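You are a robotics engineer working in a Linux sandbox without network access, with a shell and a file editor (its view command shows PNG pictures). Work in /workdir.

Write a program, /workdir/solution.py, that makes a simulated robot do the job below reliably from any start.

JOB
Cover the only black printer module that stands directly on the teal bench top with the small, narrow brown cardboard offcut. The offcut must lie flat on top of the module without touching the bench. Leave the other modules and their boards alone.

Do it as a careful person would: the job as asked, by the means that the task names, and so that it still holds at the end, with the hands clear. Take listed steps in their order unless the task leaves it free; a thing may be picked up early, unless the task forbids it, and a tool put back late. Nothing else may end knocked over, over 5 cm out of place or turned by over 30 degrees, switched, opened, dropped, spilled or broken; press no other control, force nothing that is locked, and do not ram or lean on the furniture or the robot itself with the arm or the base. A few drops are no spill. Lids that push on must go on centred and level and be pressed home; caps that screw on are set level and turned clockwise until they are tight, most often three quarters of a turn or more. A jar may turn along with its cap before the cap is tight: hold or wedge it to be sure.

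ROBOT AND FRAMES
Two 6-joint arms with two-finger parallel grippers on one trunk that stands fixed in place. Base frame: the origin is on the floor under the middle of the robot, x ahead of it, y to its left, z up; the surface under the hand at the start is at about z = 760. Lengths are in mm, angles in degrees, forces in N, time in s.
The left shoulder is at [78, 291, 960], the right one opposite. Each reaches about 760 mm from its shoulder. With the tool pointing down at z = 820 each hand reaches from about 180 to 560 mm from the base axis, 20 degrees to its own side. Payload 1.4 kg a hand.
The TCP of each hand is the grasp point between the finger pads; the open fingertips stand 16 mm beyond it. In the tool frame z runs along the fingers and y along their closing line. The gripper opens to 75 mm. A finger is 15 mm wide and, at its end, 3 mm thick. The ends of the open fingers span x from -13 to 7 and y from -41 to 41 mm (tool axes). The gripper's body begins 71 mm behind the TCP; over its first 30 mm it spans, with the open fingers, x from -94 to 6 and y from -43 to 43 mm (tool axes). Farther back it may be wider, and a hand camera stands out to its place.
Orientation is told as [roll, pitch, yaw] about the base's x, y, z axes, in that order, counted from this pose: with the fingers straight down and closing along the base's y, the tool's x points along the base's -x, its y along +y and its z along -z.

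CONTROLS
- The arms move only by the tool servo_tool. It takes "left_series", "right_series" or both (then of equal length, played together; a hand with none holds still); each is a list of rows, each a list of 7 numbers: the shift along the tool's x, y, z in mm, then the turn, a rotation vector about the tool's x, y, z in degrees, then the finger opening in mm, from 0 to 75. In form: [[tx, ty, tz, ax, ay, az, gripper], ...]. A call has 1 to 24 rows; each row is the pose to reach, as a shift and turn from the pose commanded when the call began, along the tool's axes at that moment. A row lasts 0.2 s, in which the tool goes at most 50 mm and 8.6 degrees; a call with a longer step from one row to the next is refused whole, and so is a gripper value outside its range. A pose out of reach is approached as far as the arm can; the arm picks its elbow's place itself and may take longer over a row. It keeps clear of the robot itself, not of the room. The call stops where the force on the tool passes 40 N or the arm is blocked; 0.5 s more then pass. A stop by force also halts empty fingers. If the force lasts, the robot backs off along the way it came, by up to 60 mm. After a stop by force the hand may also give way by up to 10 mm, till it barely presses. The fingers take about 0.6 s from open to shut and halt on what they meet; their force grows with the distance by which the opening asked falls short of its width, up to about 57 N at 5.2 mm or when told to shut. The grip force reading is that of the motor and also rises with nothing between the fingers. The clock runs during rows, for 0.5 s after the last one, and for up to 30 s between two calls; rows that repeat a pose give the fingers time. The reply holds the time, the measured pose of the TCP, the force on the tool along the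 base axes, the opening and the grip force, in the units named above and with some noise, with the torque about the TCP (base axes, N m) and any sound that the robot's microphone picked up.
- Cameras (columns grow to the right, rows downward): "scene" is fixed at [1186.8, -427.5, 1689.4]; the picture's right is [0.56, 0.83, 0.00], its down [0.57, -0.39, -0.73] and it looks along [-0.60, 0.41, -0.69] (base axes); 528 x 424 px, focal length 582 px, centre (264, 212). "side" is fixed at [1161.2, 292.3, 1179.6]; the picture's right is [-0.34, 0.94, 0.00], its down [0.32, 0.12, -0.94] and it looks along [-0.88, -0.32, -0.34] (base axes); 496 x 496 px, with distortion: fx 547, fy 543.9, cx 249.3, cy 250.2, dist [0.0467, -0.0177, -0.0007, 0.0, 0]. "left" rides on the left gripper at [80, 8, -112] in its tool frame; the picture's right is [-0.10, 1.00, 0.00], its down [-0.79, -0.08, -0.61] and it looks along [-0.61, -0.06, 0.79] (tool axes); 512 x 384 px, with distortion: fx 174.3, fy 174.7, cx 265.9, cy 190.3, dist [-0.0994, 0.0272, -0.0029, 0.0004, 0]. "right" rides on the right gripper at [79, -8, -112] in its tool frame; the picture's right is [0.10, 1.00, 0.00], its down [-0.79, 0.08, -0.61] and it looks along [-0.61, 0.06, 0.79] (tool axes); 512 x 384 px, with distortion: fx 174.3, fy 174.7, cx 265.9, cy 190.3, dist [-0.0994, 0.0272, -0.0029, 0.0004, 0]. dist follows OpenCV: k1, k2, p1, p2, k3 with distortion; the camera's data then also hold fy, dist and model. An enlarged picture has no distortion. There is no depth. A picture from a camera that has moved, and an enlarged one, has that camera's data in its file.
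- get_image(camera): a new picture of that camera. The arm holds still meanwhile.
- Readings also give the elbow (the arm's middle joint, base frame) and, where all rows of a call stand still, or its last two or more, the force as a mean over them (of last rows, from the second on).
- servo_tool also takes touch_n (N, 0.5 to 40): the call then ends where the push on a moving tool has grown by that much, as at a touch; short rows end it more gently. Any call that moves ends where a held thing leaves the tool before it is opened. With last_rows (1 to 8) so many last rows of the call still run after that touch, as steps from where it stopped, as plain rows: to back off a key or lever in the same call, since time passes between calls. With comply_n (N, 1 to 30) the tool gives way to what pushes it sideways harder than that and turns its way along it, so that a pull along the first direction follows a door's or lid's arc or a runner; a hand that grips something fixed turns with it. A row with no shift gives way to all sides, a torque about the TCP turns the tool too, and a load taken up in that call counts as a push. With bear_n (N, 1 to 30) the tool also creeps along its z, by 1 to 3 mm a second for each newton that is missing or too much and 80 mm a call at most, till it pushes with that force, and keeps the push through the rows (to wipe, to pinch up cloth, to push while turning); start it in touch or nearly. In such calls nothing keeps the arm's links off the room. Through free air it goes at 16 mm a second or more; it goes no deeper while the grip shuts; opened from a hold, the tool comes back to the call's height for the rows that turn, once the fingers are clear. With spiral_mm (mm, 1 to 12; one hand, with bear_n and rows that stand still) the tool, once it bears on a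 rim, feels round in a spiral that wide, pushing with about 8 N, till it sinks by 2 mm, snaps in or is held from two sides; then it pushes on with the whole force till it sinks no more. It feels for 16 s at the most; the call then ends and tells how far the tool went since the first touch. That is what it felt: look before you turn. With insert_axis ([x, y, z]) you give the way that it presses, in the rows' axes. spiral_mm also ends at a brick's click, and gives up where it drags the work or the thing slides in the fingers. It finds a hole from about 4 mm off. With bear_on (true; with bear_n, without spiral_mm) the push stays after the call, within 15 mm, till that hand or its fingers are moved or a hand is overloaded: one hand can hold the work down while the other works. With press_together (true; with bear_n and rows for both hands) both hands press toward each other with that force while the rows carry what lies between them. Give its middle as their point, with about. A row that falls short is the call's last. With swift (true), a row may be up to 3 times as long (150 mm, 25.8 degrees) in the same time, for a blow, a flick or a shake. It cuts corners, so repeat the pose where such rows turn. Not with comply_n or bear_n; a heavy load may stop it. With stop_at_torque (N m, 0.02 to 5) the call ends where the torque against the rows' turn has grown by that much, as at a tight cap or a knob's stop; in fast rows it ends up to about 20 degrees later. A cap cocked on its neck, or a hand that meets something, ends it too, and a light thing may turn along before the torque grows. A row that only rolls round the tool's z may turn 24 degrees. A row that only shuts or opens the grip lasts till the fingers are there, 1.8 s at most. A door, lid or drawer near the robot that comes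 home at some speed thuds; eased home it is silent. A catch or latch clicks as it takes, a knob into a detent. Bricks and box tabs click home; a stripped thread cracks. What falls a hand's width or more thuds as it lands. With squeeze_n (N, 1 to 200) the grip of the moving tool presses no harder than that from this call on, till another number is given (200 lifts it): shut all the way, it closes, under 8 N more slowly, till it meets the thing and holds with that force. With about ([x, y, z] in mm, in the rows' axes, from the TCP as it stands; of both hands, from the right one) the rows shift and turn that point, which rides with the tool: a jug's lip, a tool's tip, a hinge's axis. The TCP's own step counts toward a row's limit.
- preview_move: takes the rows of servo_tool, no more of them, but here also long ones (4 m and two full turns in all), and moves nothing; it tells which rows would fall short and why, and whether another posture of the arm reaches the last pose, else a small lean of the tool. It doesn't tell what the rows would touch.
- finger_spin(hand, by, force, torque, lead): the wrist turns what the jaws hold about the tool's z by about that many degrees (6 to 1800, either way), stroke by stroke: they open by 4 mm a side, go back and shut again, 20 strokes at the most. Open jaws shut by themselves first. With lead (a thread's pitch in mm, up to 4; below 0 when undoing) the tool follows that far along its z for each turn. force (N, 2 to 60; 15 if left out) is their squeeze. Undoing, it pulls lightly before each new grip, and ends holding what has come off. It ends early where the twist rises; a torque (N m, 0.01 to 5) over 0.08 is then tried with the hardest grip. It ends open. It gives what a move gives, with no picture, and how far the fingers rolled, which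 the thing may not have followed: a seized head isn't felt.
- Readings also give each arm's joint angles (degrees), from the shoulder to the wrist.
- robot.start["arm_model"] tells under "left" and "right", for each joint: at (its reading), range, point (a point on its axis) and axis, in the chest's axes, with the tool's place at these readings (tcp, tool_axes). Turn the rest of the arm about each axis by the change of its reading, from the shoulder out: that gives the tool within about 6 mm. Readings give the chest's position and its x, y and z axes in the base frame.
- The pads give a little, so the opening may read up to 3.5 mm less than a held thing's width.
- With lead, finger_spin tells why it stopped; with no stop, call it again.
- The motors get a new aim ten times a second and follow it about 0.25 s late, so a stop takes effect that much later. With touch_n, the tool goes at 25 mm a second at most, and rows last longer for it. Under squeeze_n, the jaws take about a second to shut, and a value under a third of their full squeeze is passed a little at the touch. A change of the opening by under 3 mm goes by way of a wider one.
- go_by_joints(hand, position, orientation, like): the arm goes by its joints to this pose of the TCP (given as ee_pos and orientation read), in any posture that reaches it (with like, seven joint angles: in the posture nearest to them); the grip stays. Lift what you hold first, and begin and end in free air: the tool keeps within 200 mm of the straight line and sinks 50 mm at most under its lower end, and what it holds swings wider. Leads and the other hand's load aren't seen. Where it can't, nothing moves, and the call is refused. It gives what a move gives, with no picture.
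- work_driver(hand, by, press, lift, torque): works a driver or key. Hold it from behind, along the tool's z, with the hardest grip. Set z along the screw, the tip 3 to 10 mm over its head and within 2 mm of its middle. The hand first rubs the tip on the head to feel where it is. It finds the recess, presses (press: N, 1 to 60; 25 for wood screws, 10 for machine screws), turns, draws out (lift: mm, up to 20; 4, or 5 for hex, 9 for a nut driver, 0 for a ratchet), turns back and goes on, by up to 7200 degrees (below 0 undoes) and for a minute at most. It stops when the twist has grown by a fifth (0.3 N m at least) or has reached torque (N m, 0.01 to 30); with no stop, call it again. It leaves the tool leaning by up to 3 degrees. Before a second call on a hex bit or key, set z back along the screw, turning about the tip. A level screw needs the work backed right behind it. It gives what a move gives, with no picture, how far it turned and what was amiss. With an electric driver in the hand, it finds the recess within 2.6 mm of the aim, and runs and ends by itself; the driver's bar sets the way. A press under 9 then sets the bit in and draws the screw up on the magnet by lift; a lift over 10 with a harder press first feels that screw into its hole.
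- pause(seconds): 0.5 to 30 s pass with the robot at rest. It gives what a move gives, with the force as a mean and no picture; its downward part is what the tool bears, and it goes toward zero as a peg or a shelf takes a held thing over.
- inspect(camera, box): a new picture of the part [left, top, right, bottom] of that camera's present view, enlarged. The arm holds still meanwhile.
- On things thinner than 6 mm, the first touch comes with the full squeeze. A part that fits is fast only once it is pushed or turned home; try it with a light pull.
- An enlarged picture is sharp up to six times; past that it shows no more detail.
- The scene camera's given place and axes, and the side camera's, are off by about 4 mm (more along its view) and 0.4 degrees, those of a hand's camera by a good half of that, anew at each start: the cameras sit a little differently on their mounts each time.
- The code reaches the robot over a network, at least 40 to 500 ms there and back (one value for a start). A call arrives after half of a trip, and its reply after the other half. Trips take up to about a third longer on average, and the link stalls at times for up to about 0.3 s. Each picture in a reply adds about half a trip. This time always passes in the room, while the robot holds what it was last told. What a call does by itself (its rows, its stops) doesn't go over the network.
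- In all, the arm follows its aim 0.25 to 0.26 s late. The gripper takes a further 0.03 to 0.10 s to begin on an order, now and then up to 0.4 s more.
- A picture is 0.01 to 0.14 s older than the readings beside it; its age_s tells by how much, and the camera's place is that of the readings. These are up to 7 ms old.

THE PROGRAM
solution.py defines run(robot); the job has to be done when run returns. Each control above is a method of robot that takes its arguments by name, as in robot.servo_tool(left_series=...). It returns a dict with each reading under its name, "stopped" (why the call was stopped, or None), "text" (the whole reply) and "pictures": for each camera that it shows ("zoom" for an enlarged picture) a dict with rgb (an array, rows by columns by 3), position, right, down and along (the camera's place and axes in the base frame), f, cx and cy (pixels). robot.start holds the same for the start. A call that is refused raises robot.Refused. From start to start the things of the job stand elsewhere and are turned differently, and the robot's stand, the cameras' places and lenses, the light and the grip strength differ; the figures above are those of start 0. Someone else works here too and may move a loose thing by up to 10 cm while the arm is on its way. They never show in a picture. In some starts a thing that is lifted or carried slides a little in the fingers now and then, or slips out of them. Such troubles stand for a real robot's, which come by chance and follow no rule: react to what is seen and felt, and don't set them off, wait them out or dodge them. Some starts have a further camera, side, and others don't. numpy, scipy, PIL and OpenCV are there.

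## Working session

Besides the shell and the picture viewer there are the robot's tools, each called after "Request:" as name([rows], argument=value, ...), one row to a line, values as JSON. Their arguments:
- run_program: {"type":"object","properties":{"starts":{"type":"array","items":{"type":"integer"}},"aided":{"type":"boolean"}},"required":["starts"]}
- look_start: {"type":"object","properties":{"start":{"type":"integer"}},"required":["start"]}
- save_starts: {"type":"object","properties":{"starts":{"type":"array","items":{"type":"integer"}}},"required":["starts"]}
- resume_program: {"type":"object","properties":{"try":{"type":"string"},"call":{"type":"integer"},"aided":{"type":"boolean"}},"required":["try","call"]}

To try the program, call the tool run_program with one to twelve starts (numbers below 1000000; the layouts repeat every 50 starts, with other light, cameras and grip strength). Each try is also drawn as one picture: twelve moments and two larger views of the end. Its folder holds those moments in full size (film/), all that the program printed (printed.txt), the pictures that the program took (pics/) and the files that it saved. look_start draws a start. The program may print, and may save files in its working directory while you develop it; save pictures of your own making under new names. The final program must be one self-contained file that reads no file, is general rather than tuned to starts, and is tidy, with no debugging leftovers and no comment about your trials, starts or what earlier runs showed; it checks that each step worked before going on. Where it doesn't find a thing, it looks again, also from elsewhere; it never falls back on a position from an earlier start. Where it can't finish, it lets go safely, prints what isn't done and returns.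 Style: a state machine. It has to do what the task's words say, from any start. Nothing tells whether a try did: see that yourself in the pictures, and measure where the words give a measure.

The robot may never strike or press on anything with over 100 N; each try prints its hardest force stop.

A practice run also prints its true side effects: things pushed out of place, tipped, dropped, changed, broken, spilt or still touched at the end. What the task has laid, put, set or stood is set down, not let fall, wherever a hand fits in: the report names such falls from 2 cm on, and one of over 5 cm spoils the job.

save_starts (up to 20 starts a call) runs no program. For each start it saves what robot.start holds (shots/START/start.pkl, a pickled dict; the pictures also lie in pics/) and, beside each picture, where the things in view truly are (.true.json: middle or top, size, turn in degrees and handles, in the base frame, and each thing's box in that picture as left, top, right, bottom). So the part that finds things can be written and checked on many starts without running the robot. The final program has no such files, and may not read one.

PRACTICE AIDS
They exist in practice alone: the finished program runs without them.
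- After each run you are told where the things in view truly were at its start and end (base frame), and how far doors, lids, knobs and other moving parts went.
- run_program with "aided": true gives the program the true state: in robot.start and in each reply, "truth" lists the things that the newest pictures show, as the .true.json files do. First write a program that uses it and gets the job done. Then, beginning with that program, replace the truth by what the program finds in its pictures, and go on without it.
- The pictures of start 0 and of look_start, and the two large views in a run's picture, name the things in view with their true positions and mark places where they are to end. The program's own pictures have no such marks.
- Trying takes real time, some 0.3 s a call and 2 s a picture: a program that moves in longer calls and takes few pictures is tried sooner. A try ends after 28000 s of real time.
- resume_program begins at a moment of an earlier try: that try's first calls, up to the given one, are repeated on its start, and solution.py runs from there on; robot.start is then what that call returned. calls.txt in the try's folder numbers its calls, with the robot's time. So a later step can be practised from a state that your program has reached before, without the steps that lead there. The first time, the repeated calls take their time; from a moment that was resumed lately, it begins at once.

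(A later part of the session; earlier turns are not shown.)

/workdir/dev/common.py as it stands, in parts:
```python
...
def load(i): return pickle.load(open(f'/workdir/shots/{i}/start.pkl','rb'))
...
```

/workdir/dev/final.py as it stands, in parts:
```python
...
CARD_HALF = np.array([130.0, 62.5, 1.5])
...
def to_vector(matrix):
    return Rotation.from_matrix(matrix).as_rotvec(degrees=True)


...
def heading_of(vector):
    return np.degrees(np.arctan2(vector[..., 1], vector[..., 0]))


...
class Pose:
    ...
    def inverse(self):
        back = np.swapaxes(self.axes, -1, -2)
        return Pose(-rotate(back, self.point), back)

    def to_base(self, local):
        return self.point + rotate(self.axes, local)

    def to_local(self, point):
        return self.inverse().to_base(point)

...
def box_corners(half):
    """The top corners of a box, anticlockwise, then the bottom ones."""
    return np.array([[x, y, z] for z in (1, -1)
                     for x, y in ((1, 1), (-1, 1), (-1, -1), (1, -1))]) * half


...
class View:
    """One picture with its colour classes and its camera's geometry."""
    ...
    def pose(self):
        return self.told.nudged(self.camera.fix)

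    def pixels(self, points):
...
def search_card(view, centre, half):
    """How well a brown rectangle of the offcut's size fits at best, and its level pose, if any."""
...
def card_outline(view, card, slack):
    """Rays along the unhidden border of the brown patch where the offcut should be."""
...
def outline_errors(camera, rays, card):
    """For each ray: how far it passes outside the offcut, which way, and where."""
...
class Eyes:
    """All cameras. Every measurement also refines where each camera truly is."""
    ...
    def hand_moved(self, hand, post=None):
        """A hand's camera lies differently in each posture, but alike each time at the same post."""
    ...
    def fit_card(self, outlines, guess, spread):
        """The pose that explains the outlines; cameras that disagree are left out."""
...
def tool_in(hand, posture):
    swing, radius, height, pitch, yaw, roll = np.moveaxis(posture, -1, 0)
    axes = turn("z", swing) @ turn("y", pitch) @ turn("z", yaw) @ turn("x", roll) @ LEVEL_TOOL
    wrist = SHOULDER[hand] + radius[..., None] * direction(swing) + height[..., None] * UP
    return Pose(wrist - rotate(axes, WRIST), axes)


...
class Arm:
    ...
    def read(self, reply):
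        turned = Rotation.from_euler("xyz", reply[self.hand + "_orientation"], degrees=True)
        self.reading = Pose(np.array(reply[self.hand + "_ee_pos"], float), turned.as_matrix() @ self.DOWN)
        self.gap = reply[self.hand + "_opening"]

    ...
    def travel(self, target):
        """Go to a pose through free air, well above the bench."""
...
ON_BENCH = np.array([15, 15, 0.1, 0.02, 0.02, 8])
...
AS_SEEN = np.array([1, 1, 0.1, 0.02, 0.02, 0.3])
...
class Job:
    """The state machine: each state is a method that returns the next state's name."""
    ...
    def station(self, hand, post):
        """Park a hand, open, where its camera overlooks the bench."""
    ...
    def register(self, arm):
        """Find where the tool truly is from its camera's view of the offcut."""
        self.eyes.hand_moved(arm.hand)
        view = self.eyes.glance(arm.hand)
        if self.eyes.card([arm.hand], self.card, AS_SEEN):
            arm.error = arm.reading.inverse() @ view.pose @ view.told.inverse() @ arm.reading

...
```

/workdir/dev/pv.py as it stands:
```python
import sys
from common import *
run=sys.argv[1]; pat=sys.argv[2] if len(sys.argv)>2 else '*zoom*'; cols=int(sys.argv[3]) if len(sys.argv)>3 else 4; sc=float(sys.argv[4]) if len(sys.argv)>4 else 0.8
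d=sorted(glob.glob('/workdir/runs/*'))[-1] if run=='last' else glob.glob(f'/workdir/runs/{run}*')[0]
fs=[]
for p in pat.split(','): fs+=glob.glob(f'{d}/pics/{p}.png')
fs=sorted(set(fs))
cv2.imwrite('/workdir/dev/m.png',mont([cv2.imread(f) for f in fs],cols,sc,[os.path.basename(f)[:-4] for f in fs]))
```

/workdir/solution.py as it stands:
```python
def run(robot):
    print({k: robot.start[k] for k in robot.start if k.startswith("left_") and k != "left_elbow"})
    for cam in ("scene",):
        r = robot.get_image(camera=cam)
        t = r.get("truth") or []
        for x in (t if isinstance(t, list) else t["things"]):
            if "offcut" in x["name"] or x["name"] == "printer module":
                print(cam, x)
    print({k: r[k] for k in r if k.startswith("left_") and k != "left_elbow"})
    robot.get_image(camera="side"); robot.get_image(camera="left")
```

Request:
resume_program(try="026_start46", call=115, aided=true)

```text
start 46: the program ran to its end; ended at 144 s after 3 calls; force stops 0; side effects: card offcut is still touched; picture: runs/031_start46/film.png
truly, at the start (base frame, mm): cardboard offcut middle [367.0, -9.0, 761.0], turned -9.0 degrees; printer module middle [526.0, -252.0, 776.0], turned 42.0 degrees; screwdriver cord middle [332.0, -527.0, 766.0]; small module board middle [519.0, -244.0, 761.0], turned 42.0 degrees; supply switch middle [148.0, -654.0, 819.0], turned to 11.0 degrees (shut -11.0, open 11.0); electric screwdriver middle [599.0, -598.0, 779.0], turned -39.0 degrees; screwdriver speed dial middle [171.0, -694.0, 824.0], turned to 50.0 degrees (shut -50.0, open 50.0); screwdriver power supply middle [163.0, -686.0, 787.0], turned -135.0 degrees; screw tray middle [737.0, -406.0, 767.0], turned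 -135.0 degrees
truly, at the end (base frame, mm): cardboard offcut middle [504.0, -271.0, 836.0], turned -71.0 degrees; printer module middle [500.0, -284.0, 776.0], turned 11.0 degrees; small module board middle [519.0, -244.0, 761.0], turned 42.0 degrees; screw tray middle [737.0, -406.0, 767.0], turned -135.0 degrees; screwdriver cord middle [332.0, -527.0, 766.0]; direction switch middle [562.0, -604.0, 780.0], slid to -0.0 (shut 0.0, open 8.0)
truly, parts that move: supply switch turns from -11 (shut) to 11 (open) degrees: 11 at the start, 11 to 11 on the way, 11 at the end; screwdriver speed dial turns from -50 (shut) to 50 (open) degrees: 50 at the start, 50 to 50 on the way, 50 at the end; direction switch slides from 0 (shut) to 8 (open) mm: -0 at the start, -0 to -0 on the way, -0 at the end
{'left_ee_pos': [478.0, -172.6, 863.6], 'left_orientation': [-90.9, -20.6, 34.9], 'left_ft_force': [-2.3, 3.3, 3.1], 'left_wrist_torque': [0.04, 0.06, -0.09], 'left_opening': 2.1, 'left_grasp_force': 54.6, 'left_joint angles': [41.1, 62.7, 0.0, 95.7, -69.3, 75.7, 69.6]}
scene {'name': 'cardboard offcut', 'centre': [504.0, -271.0, 836.0], 'size': [260.0, 125.0, 3.0], 'yaw': -71.0, 'tilt': 19, 'foot_top_z': [800.0, 871.0]}
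scene {'name': 'printer module', 'centre': [500.0, -284.0, 776.0], 'size': [71.0, 80.0, 32.0], 'yaw': 11.0, 'tilt': 0, 'foot_top_z': [760.0, 792.0]}
{}
```

```bash
cd /workdir/dev && python3 mkfinal.py install >/dev/null; cat t12.py; cat common.py; sed -n 78,106p ../runs/026_start46/calls.txt | tr '\n' ';'; python3 pv.py 026_start46 '09[4-6]*,10*,11*' 4 0.6
```

```text
import json, sys
exec(open('/workdir/dev/final.py').read())
np.set_printoptions(precision=2, suppress=True, linewidth=200)
d='/workdir/runs/023_start208/pics/'
def pic(n):
    j=json.load(open(d+n+'.json')); j['rgb']=cv2.imread(d+n+'.png')[...,::-1]; return j
class R: start={'pictures':dict.fromkeys(['scene','side','right','left'])}
e=Eyes(R)
for n,f in (('right',[-2.1,-1.7,-2.5,0.6,1.9,0.9]),):
    e.cameras[n].fix=np.array(f); e.cameras[n].aligned=True; s=e.slots[n]; e.doubt[s,s]=np.diag(e.RETURN_DOUBT**2)
_a=card_agreement
def card_agreement(view,camera,rays,card):
    errors, _, places = outline_errors(camera, rays, card)
    fitting = np.abs(errors) < 2.5
    bearings = heading_of(card.to_local(places[fitting]) / CARD_HALF)
    m=_a(view,camera,rays,card); print('  ',view.camera.name,len(rays),'fit',fitting.mean().round(2),'bins',len(np.unique(bearings//10)),'merit',round(float(m),2)); return m
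guess=lying(np.array([705,271,0.]),195); ims=[]
for fs in (('113_zoom','114_zoom'),('120_zoom','121_zoom')):
    out=[]
    for n,f in zip(('side','right'),fs):
        v=View(e.cameras[n],pic(f)); r=card_outline(v,guess,37.5); out.append((v,r))
    card=e.fit_card(out,guess,ON_BENCH); print(card and (card.point,card.yaw)); guess=card or guess
    for v,r in out:
        im=v.rgb[...,::-1].copy()
        for p in v.pixels(v.pose.to_base(r*100)): cv2.circle(im,tuple(int(x) for x in p),2,(0,0,255),-1)
        cv2.polylines(im,[np.int32(v.pixels(guess.to_base(box_corners(CARD_HALF)[:4])))],True,(0,255,0))
        ims.append(cv2.resize(im,(480,400)))
cv2.imwrite('m.png',np.hstack(ims))
import pickle, json, glob, numpy as np, cv2, os
from mont import mont
def load(i): return pickle.load(open(f'/workdir/shots/{i}/start.pkl','rb'))
def truth(i):
    th={}
    for f in glob.glob(f'/workdir/shots/{i}/pics/*.true.json'):
        for t in json.load(open(f))['things']: th[t['name']]=t
    return th
def project(p,P):
    d=np.asarray(P,float)-np.asarray(p['position'])
    z=d@np.asarray(p['along']); zz=np.maximum(z,1e-3)
    x=d@np.asarray(p['right'])/zz; y=d@np.asarray(p['down'])/zz
    ok=z>1
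    if p.get('dist') is not None:
        k1,k2,p1,p2,k3=p['dist']; r2=x*x+y*y
        ok=ok&(r2<5)
        s=1+k1*r2+k2*r2**2+k3*r2**3
        x,y=x*s+2*p1*x*y+p2*(r2+2*x*x), y*s+p1*(r2+2*y*y)+2*p2*x*y
    u=p['cx']+p['f']*x; v=p['cy']+p.get('fy',p['f'])*y
    return np.stack([np.where(ok,u,-1e4),np.where(ok,v,-1e4)],-1)
def topview(p,z=760,res=2.0,X=(-100,1100),Y=(-700,800)):
    xs=np.arange(X[1],X[0],-res); ys=np.arange(Y[1],Y[0],-res)
    G=np.stack(np.broadcast_arrays(xs[:,None],ys[None,:],z),-1)
    uv=project(p,G).astype(np.float32)
    return cv2.remap(p['rgb'][...,::-1].copy(),uv[...,0]-0.5,uv[...,1]-0.5,cv2.INTER_LINEAR)
def pics(run):
    d=glob.glob(f'/workdir/runs/{run}*')[0]; out={}
    for f in sorted(glob.glob(d+'/pics/*.png')):
        k=os.path.basename(f)[:-4]; j=f[:-4]+'.json'
        if not os.path.exists(j): j=d+'/pics/000_'+k.split('_')[1]+'.json'
        p=json.load(open(j)); p['rgb']=cv2.imread(f)[...,::-1].copy(); out[k]=p
    return out
78 92.2 s servo_tool;79 92.5 s inspect;80 93.0 s inspect;81 93.6 s inspect;82 96.7 s servo_tool;83 97.0 s inspect;84 97.5 s inspect;85 98.0 s inspect;86 99.9 s servo_tool;87 101.8 s servo_tool;88 103.6 s servo_tool;89 105.7 s go_by_joints;90 107.3 s servo_tool;91 107.6 s get_image;92 108.1 s inspect;93 108.6 s inspect;94 109.1 s inspect;95 109.6 s inspect;96 112.2 s servo_tool;97 113.5 s servo_tool;98 113.8 s inspect;99 114.3 s inspect;100 114.8 s inspect;101 117.0 s servo_tool;102 118.1 s servo_tool;103 126.7 s servo_tool;104 128.3 s servo_tool;105 131.8 s servo_tool;106 132.1 s inspect;
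```

View /workdir/dev/m.png

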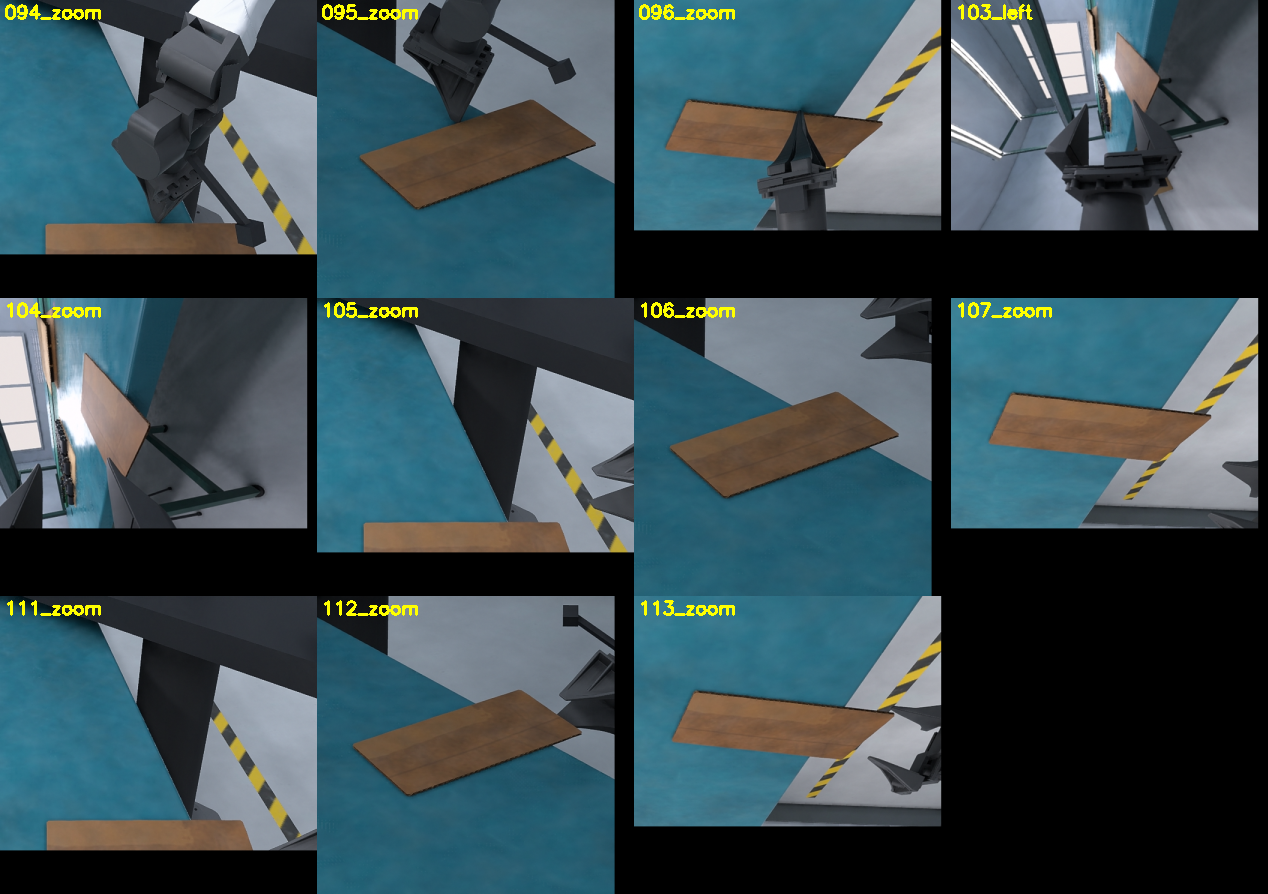

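```bash
cd /workdir/dev && cat > t15.py <<'EOF'
import json, sys
exec(open('/workdir/dev/final.py').read())
np.set_printoptions(precision=2, suppress=True, linewidth=200)
d='/workdir/runs/026_start46/pics/'
def pic(n):
    j=json.load(open(d+n+'.json')); j['rgb']=cv2.imread(d+n+'.png')[...,::-1]; return j
class R: start={'pictures':dict.fromkeys(['scene','side','right','left'])}
e=Eyes(R)
_a=card_agreement
def card_agreement(view,camera,rays,card):
    errors, _, places = outline_errors(camera, rays, card)
    fitting = np.abs(errors) < 2.5
    bearings = heading_of(card.to_local(places[fitting]) / CARD_HALF)
    m=_a(view,camera,rays,card); print('  ',view.camera.name,len(rays),'fit',fitting.mean().round(2),'bins',len(np.unique(bearings//10)),'merit',round(float(m),2)); return m
v=View(e.cameras['side'],pic('106_zoom')); s,guess=search_card(v,np.array([560,200,761.5]),160); print(s,guess.point,guess.yaw)
out=[]
for n,f in zip(('scene','side','right'),('105_zoom','106_zoom','107_zoom')):
    v=View(e.cameras[n],pic(f)); r=card_outline(v,guess,37.5+(50 if n=='right' else 0)); out.append((v,r))
card=e.fit_card(out,guess,ON_BENCH); print(card.point,card.yaw,{n:c.fix for n,c in e.cameras.items()})
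e.hand_moved('left')
v=View(e.cameras['left'],pic('104_zoom'))
r=card_outline(v,card,16.5+0.12*np.linalg.norm(card.point-v.pose.point))
im=v.rgb[...,::-1].copy()
cv2.polylines(im,[np.int32(v.pixels(card.to_base(box_corners(CARD_HALF)[:4])))],True,(255,0,0))
c=e.fit_card([(v,r)],card,AS_SEEN); print(c and c.point, e.cameras['left'].fix, np.sqrt(np.diag(e.doubt))[e.slots['left']])
for p in v.pixels(v.pose.to_base(r*100)): cv2.circle(im,tuple(int(x) for x in p),1,(0,0,255),-1)
cv2.polylines(im,[np.int32(v.pixels(card.to_base(box_corners(CARD_HALF)[:4])))],True,(0,255,0))
cv2.imwrite('m.png',cv2.resize(np.hstack([im,v.rgb[...,::-1],np.uint8(v.brown[...,None]*[255,255,255])]),None,fx=1,fy=1))
EOF
OMP_NUM_THREADS=1 python3 t15.py
```

```text
0.98592585 [570.  215.  761.5] 125.00000000000001
   scene 179 fit 1.0 bins 16 merit 1.6
   side 192 fit 1.0 bins 36 merit 2.0
   right 188 fit 1.0 bins 36 merit 2.0
[572.01 212.93 761.5 ] 125.8993838016478 {'scene': array([-0.07,  1.88,  1.34,  0.17,  0.12, -0.23]), 'side': array([ 1.77,  0.31, -0.59, -0.15,  0.  ,  0.05]), 'right': array([-7.35, -8.15, -3.04,  1.23, -1.44,  0.73]), 'left': array([0., 0., 0., 0., 0., 0.])}
   left 301 fit 0.47 bins 17 merit 1.18
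[572.46 213.09 761.51] [-28.76 -10.22 -41.38  10.07 -16.14  -0.94] [6.5  5.72 4.18 0.5  0.6  0.82]
```

View /workdir/dev/m.png

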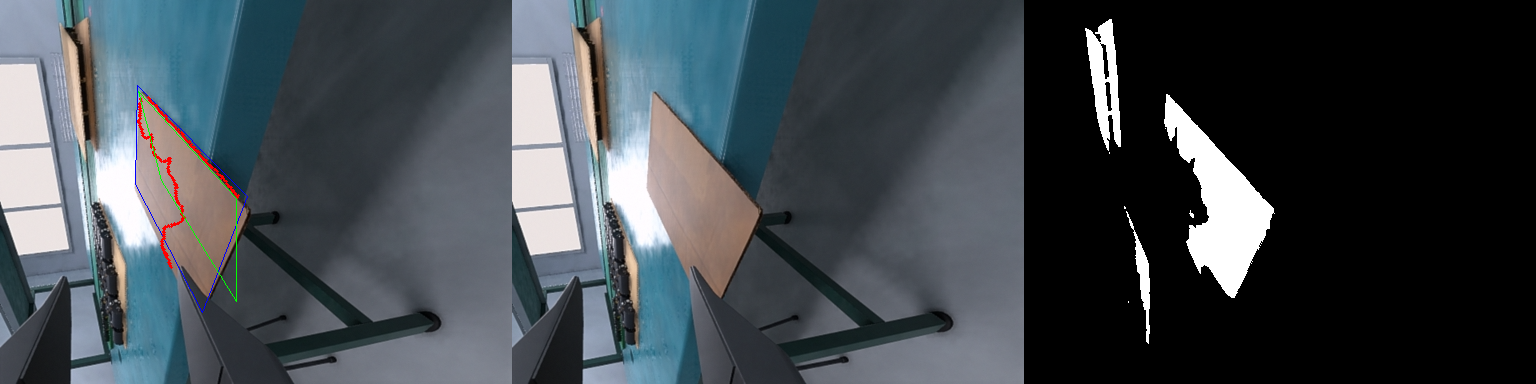

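```bash
cd /workdir/dev
grep -H "out of reach" ../runs/0[12][0-9]_*/log.txt | grep -v "runs/01[0-7]" | sed 's/lag.*j \[/j [/; s/..\/runs\///' | cut -c1-260 | head -40
python3 - <<'EOF'
import glob,re,numpy as np
np.set_printoptions(precision=1,suppress=True,linewidth=200)
R={'pinch':[],'touch_down':[]}; F={'right':[],'left':[]}; B=[]
for f in sorted(glob.glob('/workdir/runs/0[12]*/log.txt')):
    if int(f.split('/')[3][:3])<18: continue
    st=''
    for l in open(f):
        if l.startswith('STATE'): st=l[6:].strip()
        if l.startswith('   register'):
            v=np.array(l.split('[')[1].split(']')[0].split(),float); R[st].append((('True' in l),*v,f.split('/')[3]))
        if l.startswith('   module'):
            for h,v in re.findall(r"'(right|left)': array\(\[(.*?)\]\)",l): F[h].append(np.array(v.split(','),float))
        if l.startswith('   bare'): B.append(max(eval(l[8:]) or [0]))
for k,v in R.items():
    ok=[x for x in v if x[0]]; a=np.array([x[1:7] for x in ok]); print(k,len(v),len(ok),'mean',a.mean(0),'sd',a.std(0))
    n=np.linalg.norm(a[:,3:],axis=1); s=np.linalg.norm(a[:,:3],axis=1); print(' turn pct',np.percentile(n,[50,90,99,100]),'shift',np.percentile(s,[50,90,99,100]))
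    for i in np.argsort(-n)[:6]: print('   ',ok[i][7],a[i])
for h,v in F.items():
    a=np.array(v); print(h,len(a),np.percentile(np.linalg.norm(a[:,:3],axis=1),[50,90,99,100]),np.percentile(np.linalg.norm(a[:,3:],axis=1),[50,90,99,100]))
print(np.percentile(B,[50,90,99,100])*100)
EOF
```

```text
018_start26/log.txt:   move left 60.8 [582.4 234.2 896.2] j [  5.4  60.   32.9  80.9  69.6 -94.3] o 0.2 35.6  ['left hand out of reach, approached as far as the arm can: row 5 (row 5: joint 4 at its end (1 is at the shoulder); short by 18.0 mm and 0.0 degrees)
022_start158/log.txt:   move left 84.7 [462.4 180.5 895.7] j [ 15.4  47.5  56.6  87.7  72.5 -94. ] o 0.0 37.3  ['left hand out of reach, approached as far as the arm can: row 5 (row 5: joint 4 at its end (1 is at the shoulder); short by 7.0 mm and 0.0 degrees)
022_start170/log.txt:   move left 121.0 [474.4 -25.6 819.2] j [ 24.4  64.9 114.8 -88.5  58.1  85.4] o 44.0 0.1  ['left hand out of reach, approached as far as the arm can: row 8 (row 8: joint 4 at its end (1 is at the shoulder); short by 7.0 mm and 0.0 degrees
023_start208/log.txt:   move left 151.0 [680.5 153.8 903. ] j [ 14.7  72.2  14.8  57.1  82.8 -58.9] o 0.1 35.6  ['left hand out of reach, approached as far as the arm can: row 5 (row 5: the arm is stretched; short by 15.0 mm and 0.0 degrees)']
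023_start208/log.txt:   move left 220.1 [677.6 151.8 906.9] j [ 15.1  69.7  18.8  55.6  83.2 -58.3] o 0.0 38.6  ['left hand out of reach, approached as far as the arm can: row 5 (row 5: the arm is stretched; short by 7.0 mm and 0.0 degrees)']
023_start208/log.txt:   move left 287.3 [677.2 151.2 904. ] j [ 15.2  70.2  18.4  55.9  83.4 -58.4] o 0.0 36.7  ['left hand out of reach, approached as far as the arm can: row 5 (row 5: the arm is stretched; short by 10.0 mm and 0.0 degrees)']
023_start208/log.txt:   move left 353.1 [677.4 151.5 905. ] j [ 15.2  70.3  18.   56.1  83.4 -58.4] o 0.0 40.4  ['left hand out of reach, approached as far as the arm can: row 5 (row 5: the arm is stretched; short by 10.0 mm and 0.0 degrees)']
023_start208/log.txt:   move left 426.6 [677.2 151.3 908.1] j [ 15.2  69.3  19.4  55.4  83.5 -58.5] o 0.1 38.8  ['left hand out of reach, approached as far as the arm can: row 5 (row 5: the arm is stretched; short by 9.0 mm and 0.0 degrees)']
023_start208/log.txt:   move left 499.8 [678.7 152.6 907. ] j [ 15.   70.1  18.1  55.8  83.1 -58.5] o 0.0 36.6  ['left hand out of reach, approached as far as the arm can: row 5 (row 5: the arm is stretched; short by 9.0 mm and 0.0 degrees)']
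023_start208/log.txt:   move left 573.9 [678.1 152.2 908. ] j [ 15.   70.1  17.9  56.1  83.  -58.5] o 0.1 40.4  ['left hand out of reach, approached as far as the arm can: row 5 (row 5: the arm is stretched; short by 9.0 mm and 0.0 degrees)']
023_start208/log.txt:   move left 649.1 [680.6 151.6 901.9] j [ 15.   69.8  20.   54.   83.1 -58.5] o 0.1 40.2  ['left hand out of reach, approached as far as the arm can: row 5 (row 5: the arm is stretched; short by 16.0 mm and 0.0 degrees)']
023_start208/log.txt:   move left 719.2 [678.4 151.7 911.1] j [ 15.   69.2  19.1  55.4  83.1 -58.5] o 0.0 40.5  ['left hand out of reach, approached as far as the arm can: row 5 (row 5: the arm is stretched; short by 10.0 mm and 0.0 degrees)']
023_start208/log.txt:   move left 792.8 [677.7 150.8 905.4] j [ 15.1  70.5  17.6  56.2  83.1 -58.3] o 0.0 39.7  ['left hand out of reach, approached as far as the arm can: row 5 (row 5: the arm is stretched; short by 9.0 mm and 0.0 degrees)']
024_start270/log.txt:   move left 176.3 [467.9 -32.4 821. ] j [ 25.5  64.5 115.5 -88.4  58.6  86.5] o 44.2 0.3  ['left hand out of reach, approached as far as the arm can: row 8 (row 8: joint 4 at its end (1 is at the shoulder); short by 10.0 mm and 1.0 degree
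027_start47/log.txt:   move left 90.8 [ 383.6 -194.3  809.6] j [ 64.9  66.4 104.1 -73.7 133.8  92.8] o 44.2 0.1  ["left hand out of reach, approached as far as the arm can: row 5 (row 5: the arm would meet the robot's body; short by 6.0 mm and 0.0 degrees)"]
027_start47/log.txt:   move left 91.7 [ 382.1 -193.8  809.6] j [ 65.   66.1 104.5 -73.6 133.6  92.8] o 44.3 0.0  ["left hand out of reach, approached as far as the arm can: row 1 (row 1: the arm would meet the robot's body; short by 17.0 mm and 0.0 degrees)"]
pinch 77 77 mean [-0.1 -4.9 -2.3 -2.   0.8  0. ] sd [8.2 6.  5.8 2.1 2.  1.6]
 turn pct [ 2.7  6.5  8.5 11.4] shift [10.6 18.5 28.  30.7]
    018_start51 [ 15.1 -24.3  11.1  -8.5   0.5  -7.6]
    027_start46 [ 1.9 -8.5 -5.2 -7.3  1.9 -0.3]
    018_start27 [  3.  -14.4  -2.1  -6.3   2.8  -3. ]
    021_start169 [-4.9  3.3  2.7  5.2 -4.8  0. ]
    022_start170 [13.5 -7.  -5.6 -4.4  4.7  1.9]
    024_start270 [14.5 -7.4 -9.2 -4.8  4.4  1.4]
touch_down 168 164 mean [-1.2  3.9 -2.5  0.9  1.   0.1] sd [3.6 7.  5.2 1.7 1.8 1.2]
 turn pct [2.2 5.  6.8 7.2] shift [ 7.3 15.9 23.8 46.9]
    024_start270 [  3.   15.8 -14.1   6.    3.7   1.2]
    019_start70 [ -0.9  14.8 -15.3   5.9   3.8   0.9]
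    022_start170 [  1.8  13.2 -14.8   5.1   4.1   1.5]
    020_start100 [-0.9 18.7 -8.1  3.4  5.6  0.8]
    019_start70 [ -1.8  12.9 -14.9   4.8   3.9   1.3]
    018_start70 [ -2.5  12.6 -12.5   4.9   3.4   1.9]
right 190 [ 8.1 13.6 18.  21.7] [3.2 6.4 7.4 9.5]
left 190 [ 6.3 16.1 24.7 26.5] [ 2.5  5.2  7.5 11.4]
[ 0.   4.  16.5 20. ]
```

```bash
cd /workdir/dev && cat p3b_push.py; cat mk.sh mkfinal.py
```

```text
# ----------------------------------------------------------------- pushing

STRIDE, STRIDES, START_GAP = 10.0, 30, 26.0
GYRATION, FRICTION_ANGLE = 105.0, 8.0
FINGER_STYLES = np.column_stack(combinations([0, 15, 30, 42], [0, 10, 20, 30], [-40, 0, 40]))
CONTACT_COST = {"left": 40.0, "right": 140.0}
LENGTH_COST, HOPELESS = 0.2, 1000.0


def pushing_tools(hand, tips, ways, styles):
    """Tool poses with the shut fingertips at these places, and what each costs.

    A style is the hand's lean toward the shoulder, its lean along the push, and how far
    the fingers' straight side is turned from facing the offcut. The cost is endless where
    the arm cannot reach, or where the tip would dig in or ride up on the offcut.
    """
    radial = heading_of(tips - SHOULDER[hand])
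    lean = styles[..., 1:2] * ways - styles[..., 0:1] * direction(radial)
    roll = np.clip(wrap(heading_of(ways) + 180 - radial) + styles[..., 2], -95, 95)
    toward = heading_of(lean)
    axes = turn("z", toward) @ turn("y", flat_length(lean)) @ turn("z", -toward) @ tool_axes(radial + roll, 90, 0)
    tools = Pose(tips - axes @ TIP, axes)
    fingers = finger_points(0)
    flanks = placed(tools, fingers[fingers[:, 2] < -20]) - tips[..., None, :]
    overhang = (dot(flanks, ways[..., None, :]) / flanks[..., 2]).max(axis=-1)
    trail = -dot(axes[..., 2], ways)
    askew = np.abs(wrap(heading_of(ways) + 180 - radial - roll))
    room = np.minimum(ease(hand, tools), ease(hand, tools.shifted(HOVER * UP)))
    height = placed(tools, body_points(0))[..., 2].min(axis=-1) - BENCH_Z
    works = (room > 0.3) & (trail > 0.03) & (overhang < 1.5) & (askew < 75) & (height > 22)
    cost = (20 * np.maximum(1 - room, 0) + 80 * np.maximum(0.25 - trail, 0) + 20 * np.maximum(overhang - 0.7, 0)
            + 0.1 * styles[..., 0] + 0.1 * askew)
    return tools, np.where(works, cost, np.inf)


class Pushes:
    """Straight pushes on the offcut's rim, in its own frame, and how it follows them.

    The bench's friction is taken as an ellipsoid of forces and torques; the fingertip
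    slides along the rim wherever sticking would take more friction than it has.
    """

    def __init__(self, contacts, normals, skews):
        index, skew = combinations(np.arange(len(contacts)), skews)
        self.normals = np.asarray(normals)[index]
        self.ways = direction(self.normals + skew)
        self.lengths = STRIDE * np.arange(STRIDES + 1)
        self.tips = np.asarray(contacts)[index, None] + self.lengths[:, None] * self.ways[:, None]
        points, yaws = np.zeros(self.tips.shape), np.zeros(self.tips.shape[:2])
        for k in range(STRIDES):
            swing = np.cross(UP, self.tips[:, k] - points[:, k]) / GYRATION
            normal = self.normals + yaws[:, k]
            sticking = self.ways - swing * (dot(swing, self.ways) / (1 + dot(swing, swing)))[:, None]
            force = direction(normal + np.clip(wrap(heading_of(sticking) - normal), -FRICTION_ANGLE, FRICTION_ANGLE))
            spin = dot(swing, force)
            give = np.maximum(dot(force + swing * spin[:, None], direction(normal)), 0.3)
            step = STRIDE * dot(self.ways, direction(normal)) / give
            points[:, k + 1] = points[:, k] + step[:, None] * force
            yaws[:, k + 1] = yaws[:, k] + np.degrees(step * spin / GYRATION)
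        self.cards = Pose(points, turn("z", yaws))
        side = direction(self.normals + 90)[:, None]
        to_corner = np.abs(side) @ CARD_HALF - np.abs(dot(self.cards.to_local(self.tips), side))
        on_rim = (to_corner >= np.minimum(to_corner[:, :1], 16)) & (np.abs(skew[:, None] - yaws) < 45)
        self.on_rim = np.logical_and.accumulate(on_rim, axis=1)

    @classmethod
    def all_round(cls):
        rim = [([x, side * CARD_HALF[1], 0], -90 * side) for side in (-1, 1) for x in np.linspace(-104, 104, 9)]
        rim += [([side * CARD_HALF[0], y, 0], 90 + 90 * side) for side in (-1, 1) for y in np.linspace(-40, 40, 5)]
        return cls(*zip(*rim), [-30, -15, 0, 15, 30])


@dataclass
class Push:
    """A chosen push; `normal` is the pushed side's inward heading in the offcut's frame."""
    hand: str
    style: np.ndarray
    normal: float
    contact: np.ndarray
    way: np.ndarray
    length: float
    cost: float
    fresh: bool


def pinch_cost(merit):
    cost = 120 * np.maximum(0.7 - merit, 0) + 400 * np.maximum(0.35 - merit, 0)
    return np.where(merit > -0.3, cost, HOPELESS)


class PushPlanner:
    """Chooses pushes that bring the offcut to a place where the left hand can pinch it.

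    What is left to do from each pose of the offcut is tabled by value iteration, over a grid
    of its yaw and its place along and inside the bench's edge. The table is blurred at each
    round, so that plans keep away from poses where a small error would be fatal.
    No push begins where an earlier one did, so that one that had no effect is not repeated.
    """
    CELL, YAW_STEP, PAD, ROUNDS = 15.0, 7.5, 26, 7

    def __init__(self, site, earlier_contacts):
        self.site, self.earlier_contacts, self.pushes = site, earlier_contacts, Pushes.all_round()
        alongs = site.edge.along(SHOULDER["left"]) + self.CELL * np.arange(-20, 44)
        self.places = site.edge.place(alongs[:, None], self.CELL * np.arange(38))
        self.yaws = np.arange(0, 180, self.YAW_STEP)
        pinching = np.array([self.pinch_costs(yaw) for yaw in self.yaws])
        danger = np.float32([site.danger(lying(self.places, yaw)) for yaw in self.yaws])
        effort = self.efforts()
        moves = [self.moves(yaw, danger, effort) for yaw in self.yaws]
        self.left_to_do = self.expected(pinching)
        for _ in range(self.ROUNDS):
            pushing = [(cost + self.seen_from_cells(self.left_to_do, ends.yaw, ends.point, HOPELESS)).min(axis=0)
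                       for ends, cost in moves]
            self.left_to_do = self.expected(np.minimum(pinching, pushing))

    def pinch_costs(self, yaw):
        costs = np.full(self.places.shape[:2], HOPELESS)
        radius = flat_length(self.places - SHOULDER["left"])
        inside = self.site.edge.inside(self.places)
        near = (inside > 10) & (inside < 100) & (radius > 380)
        merit = pinch_options("left", lying(self.places[near], np.full(near.sum(), yaw)), self.site)[-1]
        costs[near] = pinch_cost(merit) + 0.1 * np.maximum(radius[near] - 580, 0)
        return costs

    def expected(self, costs):
        blurred = gaussian_filter(np.minimum(costs, HOPELESS), 0.5, mode=("wrap", "nearest", "nearest"))
        return np.float32(blurred + 3 * np.maximum(60 - self.site.edge.inside(self.places), 0))

    def efforts(self):
        """For each heading and cell: the cost of the best hand and style for pushing there."""
        headings, radii = np.arange(0, 360, self.YAW_STEP), np.arange(0, 1000, 20)
        efforts = []
        for hand, shoulder in SHOULDER.items():
            tips = at_height(shoulder + radii[:, None, None, None] * direction(0), BENCH_Z)
            table = pushing_tools(hand, tips, direction(headings)[:, None], FINGER_STYLES)[1].min(axis=-1)
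            offset = self.places - shoulder
            row = np.minimum(np.searchsorted(radii, flat_length(offset)), len(radii) - 1)
            column = np.round((headings[:, None, None] - heading_of(offset)) / self.YAW_STEP).astype(int)
            efforts.append(table[row, column % len(headings)] + CONTACT_COST[hand])
        return np.float32(np.where(self.site.tip_fits(self.places), np.min(efforts, axis=0), np.inf))

    def seen_from_cells(self, table, angles, shifts, beyond):
        """For each angle and shift: that layer of a table, as read that far from every cell."""
        padded = np.pad(table, [(0, 0), (self.PAD, self.PAD), (self.PAD, self.PAD)], constant_values=beyond)
        layer, row, column = np.round(self.cell_of(angles, self.places[0, 0] + shifts)).astype(int)
        windows = sliding_window_view(padded, table.shape[1:], axis=(1, 2))
        return windows[layer % len(table), row + self.PAD, column + self.PAD]

    def cell_of(self, angles, points):
        edge = self.site.edge
        return np.array(np.broadcast_arrays(angles / self.YAW_STEP, edge.along(points - self.places[0, 0]) / self.CELL,
                                            edge.inside(points) / self.CELL))

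    def moves(self, yaw, danger, effort):
        """Pushes on an offcut of this yaw: where it ends, and what that costs from every cell."""
        pushes, card = self.pushes, Pose(np.zeros(3), turn("z", yaw))
        some = np.s_[::2, [0, 2, 4, 7, 10, 14, 18, 23, 29]]
        cards, ways = card @ pushes.cards[some], card.to_base(pushes.ways[some[0], None])
        lengths = pushes.lengths[some[1]]
        tips = card.to_base(pushes.tips[some]) - START_GAP * ways * (lengths == 0)[:, None]
        valid = pushes.on_rim[some] & (lengths > 0)
        danger = self.seen_from_cells(danger, cards.yaw, cards.point * valid[..., None], np.inf)
        effort = self.seen_from_cells(effort, heading_of(ways), tips, np.inf)
        effort[danger > danger[:, :1] + 2] = np.inf
        cost = np.maximum.accumulate(effort, axis=1) + np.float32(LENGTH_COST * lengths)[:, None, None]
        return cards[valid], np.uint16(np.minimum(cost[valid], HOPELESS))

    def cost_left(self, cards):
        table = np.concatenate([self.left_to_do, self.left_to_do[:1]])
        return map_coordinates(table, self.cell_of(cards.yaw % 180, cards.point), order=1, cval=HOPELESS)

    def best_of(self, card, pushes, hand, styles, fresh):
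        """The best of these pushes for one hand, as a list that is empty if none will do."""
        cards, ways = card @ pushes.cards, rotate(card.axes, pushes.ways)
        contacts = at_height(card.to_base(pushes.tips), BENCH_Z)
        tips = contacts - fresh * START_GAP * ways[:, None] * (pushes.lengths == 0)[:, None]
        danger = self.site.danger(cards)
        allowed = pushes.on_rim & (danger <= danger[:, :1] + 0.5) & self.site.tip_fits(tips)
        if fresh:
            for contact in self.earlier_contacts:
                allowed &= flat_length(contacts[:, :1] - contact) > 12
        allowed = np.logical_and.accumulate(allowed, axis=1)
        effort = np.full(allowed.shape + (len(styles),), np.inf)
        for index in np.nonzero(allowed[:, 1])[0]:
            tools, cost = pushing_tools(hand, tips[index, allowed[index], None], ways[index], styles)
            clear = self.site.off_things(placed(tools, hand_points(0))) > 10
            effort[index, allowed[index]] = np.maximum.accumulate(np.where(clear, cost, np.inf))
        total = effort.min(axis=-1) + LENGTH_COST * pushes.lengths + fresh * CONTACT_COST[hand] + self.cost_left(cards)
        total[:, :1 + fresh] = np.inf
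        index, stride = np.unravel_index(total.argmin(), total.shape)
        if total[index, stride] > 0.9 * HOPELESS:
            return []
        return [Push(hand, styles[effort[index, stride].argmin()], pushes.normals[index], contacts[index, 0],
                     ways[index], pushes.lengths[stride], total[index, stride], fresh)]

    def start(self, card):
        """The best push of each hand from a new contact."""
        return [push for hand in SHOULDER for push in self.best_of(card, self.pushes, hand, FINGER_STYLES, True)]

    def go_on(self, card, tip, push):
        """The best way to carry on from where the fingertip is, if it is still at the rim."""
        inward, side = direction(push.normal), direction(push.normal + 90)
        local = at_height(card.to_local(tip), 0)
        gap = -local @ inward - np.abs(inward) @ CARD_HALF
        if not -18 < gap < 45 or abs(local @ side) > np.abs(side) @ CARD_HALF - 10:
            return []
        last = wrap(heading_of(push.way) - card.yaw - push.normal)
        pushes = Pushes([local + gap * inward], [push.normal], last + np.arange(-30, 31, 5))
        return self.best_of(card, pushes, push.hand, push.style[None], False)
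cd /workdir/dev; cat p0_head.py p1_geom.py p2_vision.py p3_plan.py p3b_push.py p4_arm.py p5_job.py p9_dev.py > sol.py; cp sol.py ../solution.py
import ast, re, sys
parts = "p0_head p1_geom p2_vision p3_plan p3b_push p4_arm p5_job".split()
texts = ["".join(l for l in open(f"/workdir/dev/{p}.py") if not l.rstrip().endswith("# DEV")).strip("\n") for p in parts]
src = "\n\n\n".join(texts) + "\n"
open("/workdir/dev/final.py", "w").write(src)
tree = ast.parse(src)
for n, l in enumerate(src.split("\n"), 1):
    if len(l) > 120 or l != l.rstrip(): print("long/trailing", n, len(l), l[:80])
defined = set()
for n in ast.walk(tree):
    if isinstance(n, (ast.FunctionDef, ast.ClassDef)): defined.add(n.name)
    if isinstance(n, ast.Name) and isinstance(n.ctx, ast.Store): defined.add(n.id)
    if isinstance(n, ast.Attribute) and isinstance(n.ctx, ast.Store): defined.add(n.attr)
    if isinstance(n, ast.alias): defined.add(n.asname or n.name)
    if isinstance(n, ast.arg): defined.add(n.arg)
used = {n.id for n in ast.walk(tree) if isinstance(n, ast.Name) and isinstance(n.ctx, ast.Load)} | {n.attr for n in ast.walk(tree) if isinstance(n, ast.Attribute) and isinstance(n.ctx, ast.Load)}
print("unused:", sorted(defined - used))
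import builtins
print("undefined:", sorted({n.id for n in ast.walk(tree) if isinstance(n, ast.Name) and isinstance(n.ctx, ast.Load)} - defined - set(dir(builtins))))
print("suspect:", re.findall(r"truth|log\(|report_|dev_|open\(|DEV", src), "lines", src.count("\n"))
if len(sys.argv) > 1: open("/workdir/solution.py", "w").write(src)
```

```bash
cd /workdir/dev && cat > probe2.py <<'EOF'

import pickle, re
def run(robot):
    job = Job(robot)
    job.station("right", 0)
    arm = job.arms["left"]
    home = np.array([-30, 480, -60, 6, 0, 90.])
    out = []
    rng = np.random.default_rng(0)
    for roll in (90, -90):
        home[5] = roll
        arm.travel(tool_in("left", home))
        for n in range(110):
            swing, h, pitch, yaw = rng.uniform(-85, -20), rng.uniform(-165, -30), rng.uniform(0, 12), rng.uniform(-60, 60)
            first = np.array([swing, 500, h, pitch, yaw, roll + rng.uniform(-6, 6)])
            post = np.vstack([np.linspace(home, first, 4)[1:], first - np.outer(np.arange(1, 22) * 9, [0, 1, 0, 0, 0, 0])])
            steps = arm.command.inverse() @ tool_in("left", post)
            rows = np.column_stack([steps.point, to_vector(steps.axes), np.full(24, 44)])
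            try:
                r = robot.preview_move(left_series=rows.tolist())
            except robot.Refused as e:
                print("refused", e); continue
            if n < 2 and roll > 0: print({k: v for k, v in r.items() if k != "pictures"})
            out.append((post, r["text"]))
    pickle.dump(out, open("prev.pkl", "wb"))
EOF
cat final.py probe2.py > ../solution.py
```

```text
(no output)
```

Request:
run_program(starts=[47])

```text
start 47: the program ran to its end; ended at 45 s after 224 calls; force stops 0; side effects: none; picture: runs/032_start47/film.png
truly, at the start (base frame, mm): cardboard offcut middle [554.0, 105.0, 761.0], turned -55.0 degrees; printer module middle [554.0, -193.0, 776.0], turned -56.0 degrees; small module board middle [563.0, -188.0, 761.0], turned -56.0 degrees; screwdriver cord middle [438.0, -491.0, 766.0]
truly, at the end (base frame, mm): cardboard offcut middle [554.0, 105.0, 761.0], turned -55.0 degrees; printer module middle [554.0, -193.0, 776.0], turned -56.0 degrees; small module board middle [563.0, -188.0, 761.0], turned -56.0 degrees; screw tray middle [844.0, -371.0, 767.0], turned -135.0 degrees; screwdriver cord middle [438.0, -491.0, 766.0]; supply switch middle [254.0, -619.0, 819.0], turned to 11.0 degrees (shut -11.0, open 11.0)
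truly, parts that move: supply switch turns from -11 (shut) to 11 (open) degrees: 11 at the start, 11 to 11 on the way, 11 at the end
{'stopped': None, 'text': 'left hand would fall short: row 16, 17, 18, 19, 20, 21, 22, 23, 24 (row 16: joint 4 at its end (1 is at the shoulder); short by 9.0 mm and 1.0 degrees; no clear posture reaches the last pose from here; it does with the tool turned by [15.0, -3.0, 1.0] degrees about the base axes)', 'left hand would fall short': 'row 16, 17, 18, 19, 20, 21, 22, 23, 24 (row 16: joint 4 at its end (1 is at the shoulder); short by 9.0 mm and 1.0 degrees; no clear posture reaches the last pose from here; it does with the tool turned by [15.0, -3.0, 1.0] degrees about the base axes)'}
{'stopped': None, 'text': 'every row is in reach', 'every row is in reach': ''}
```

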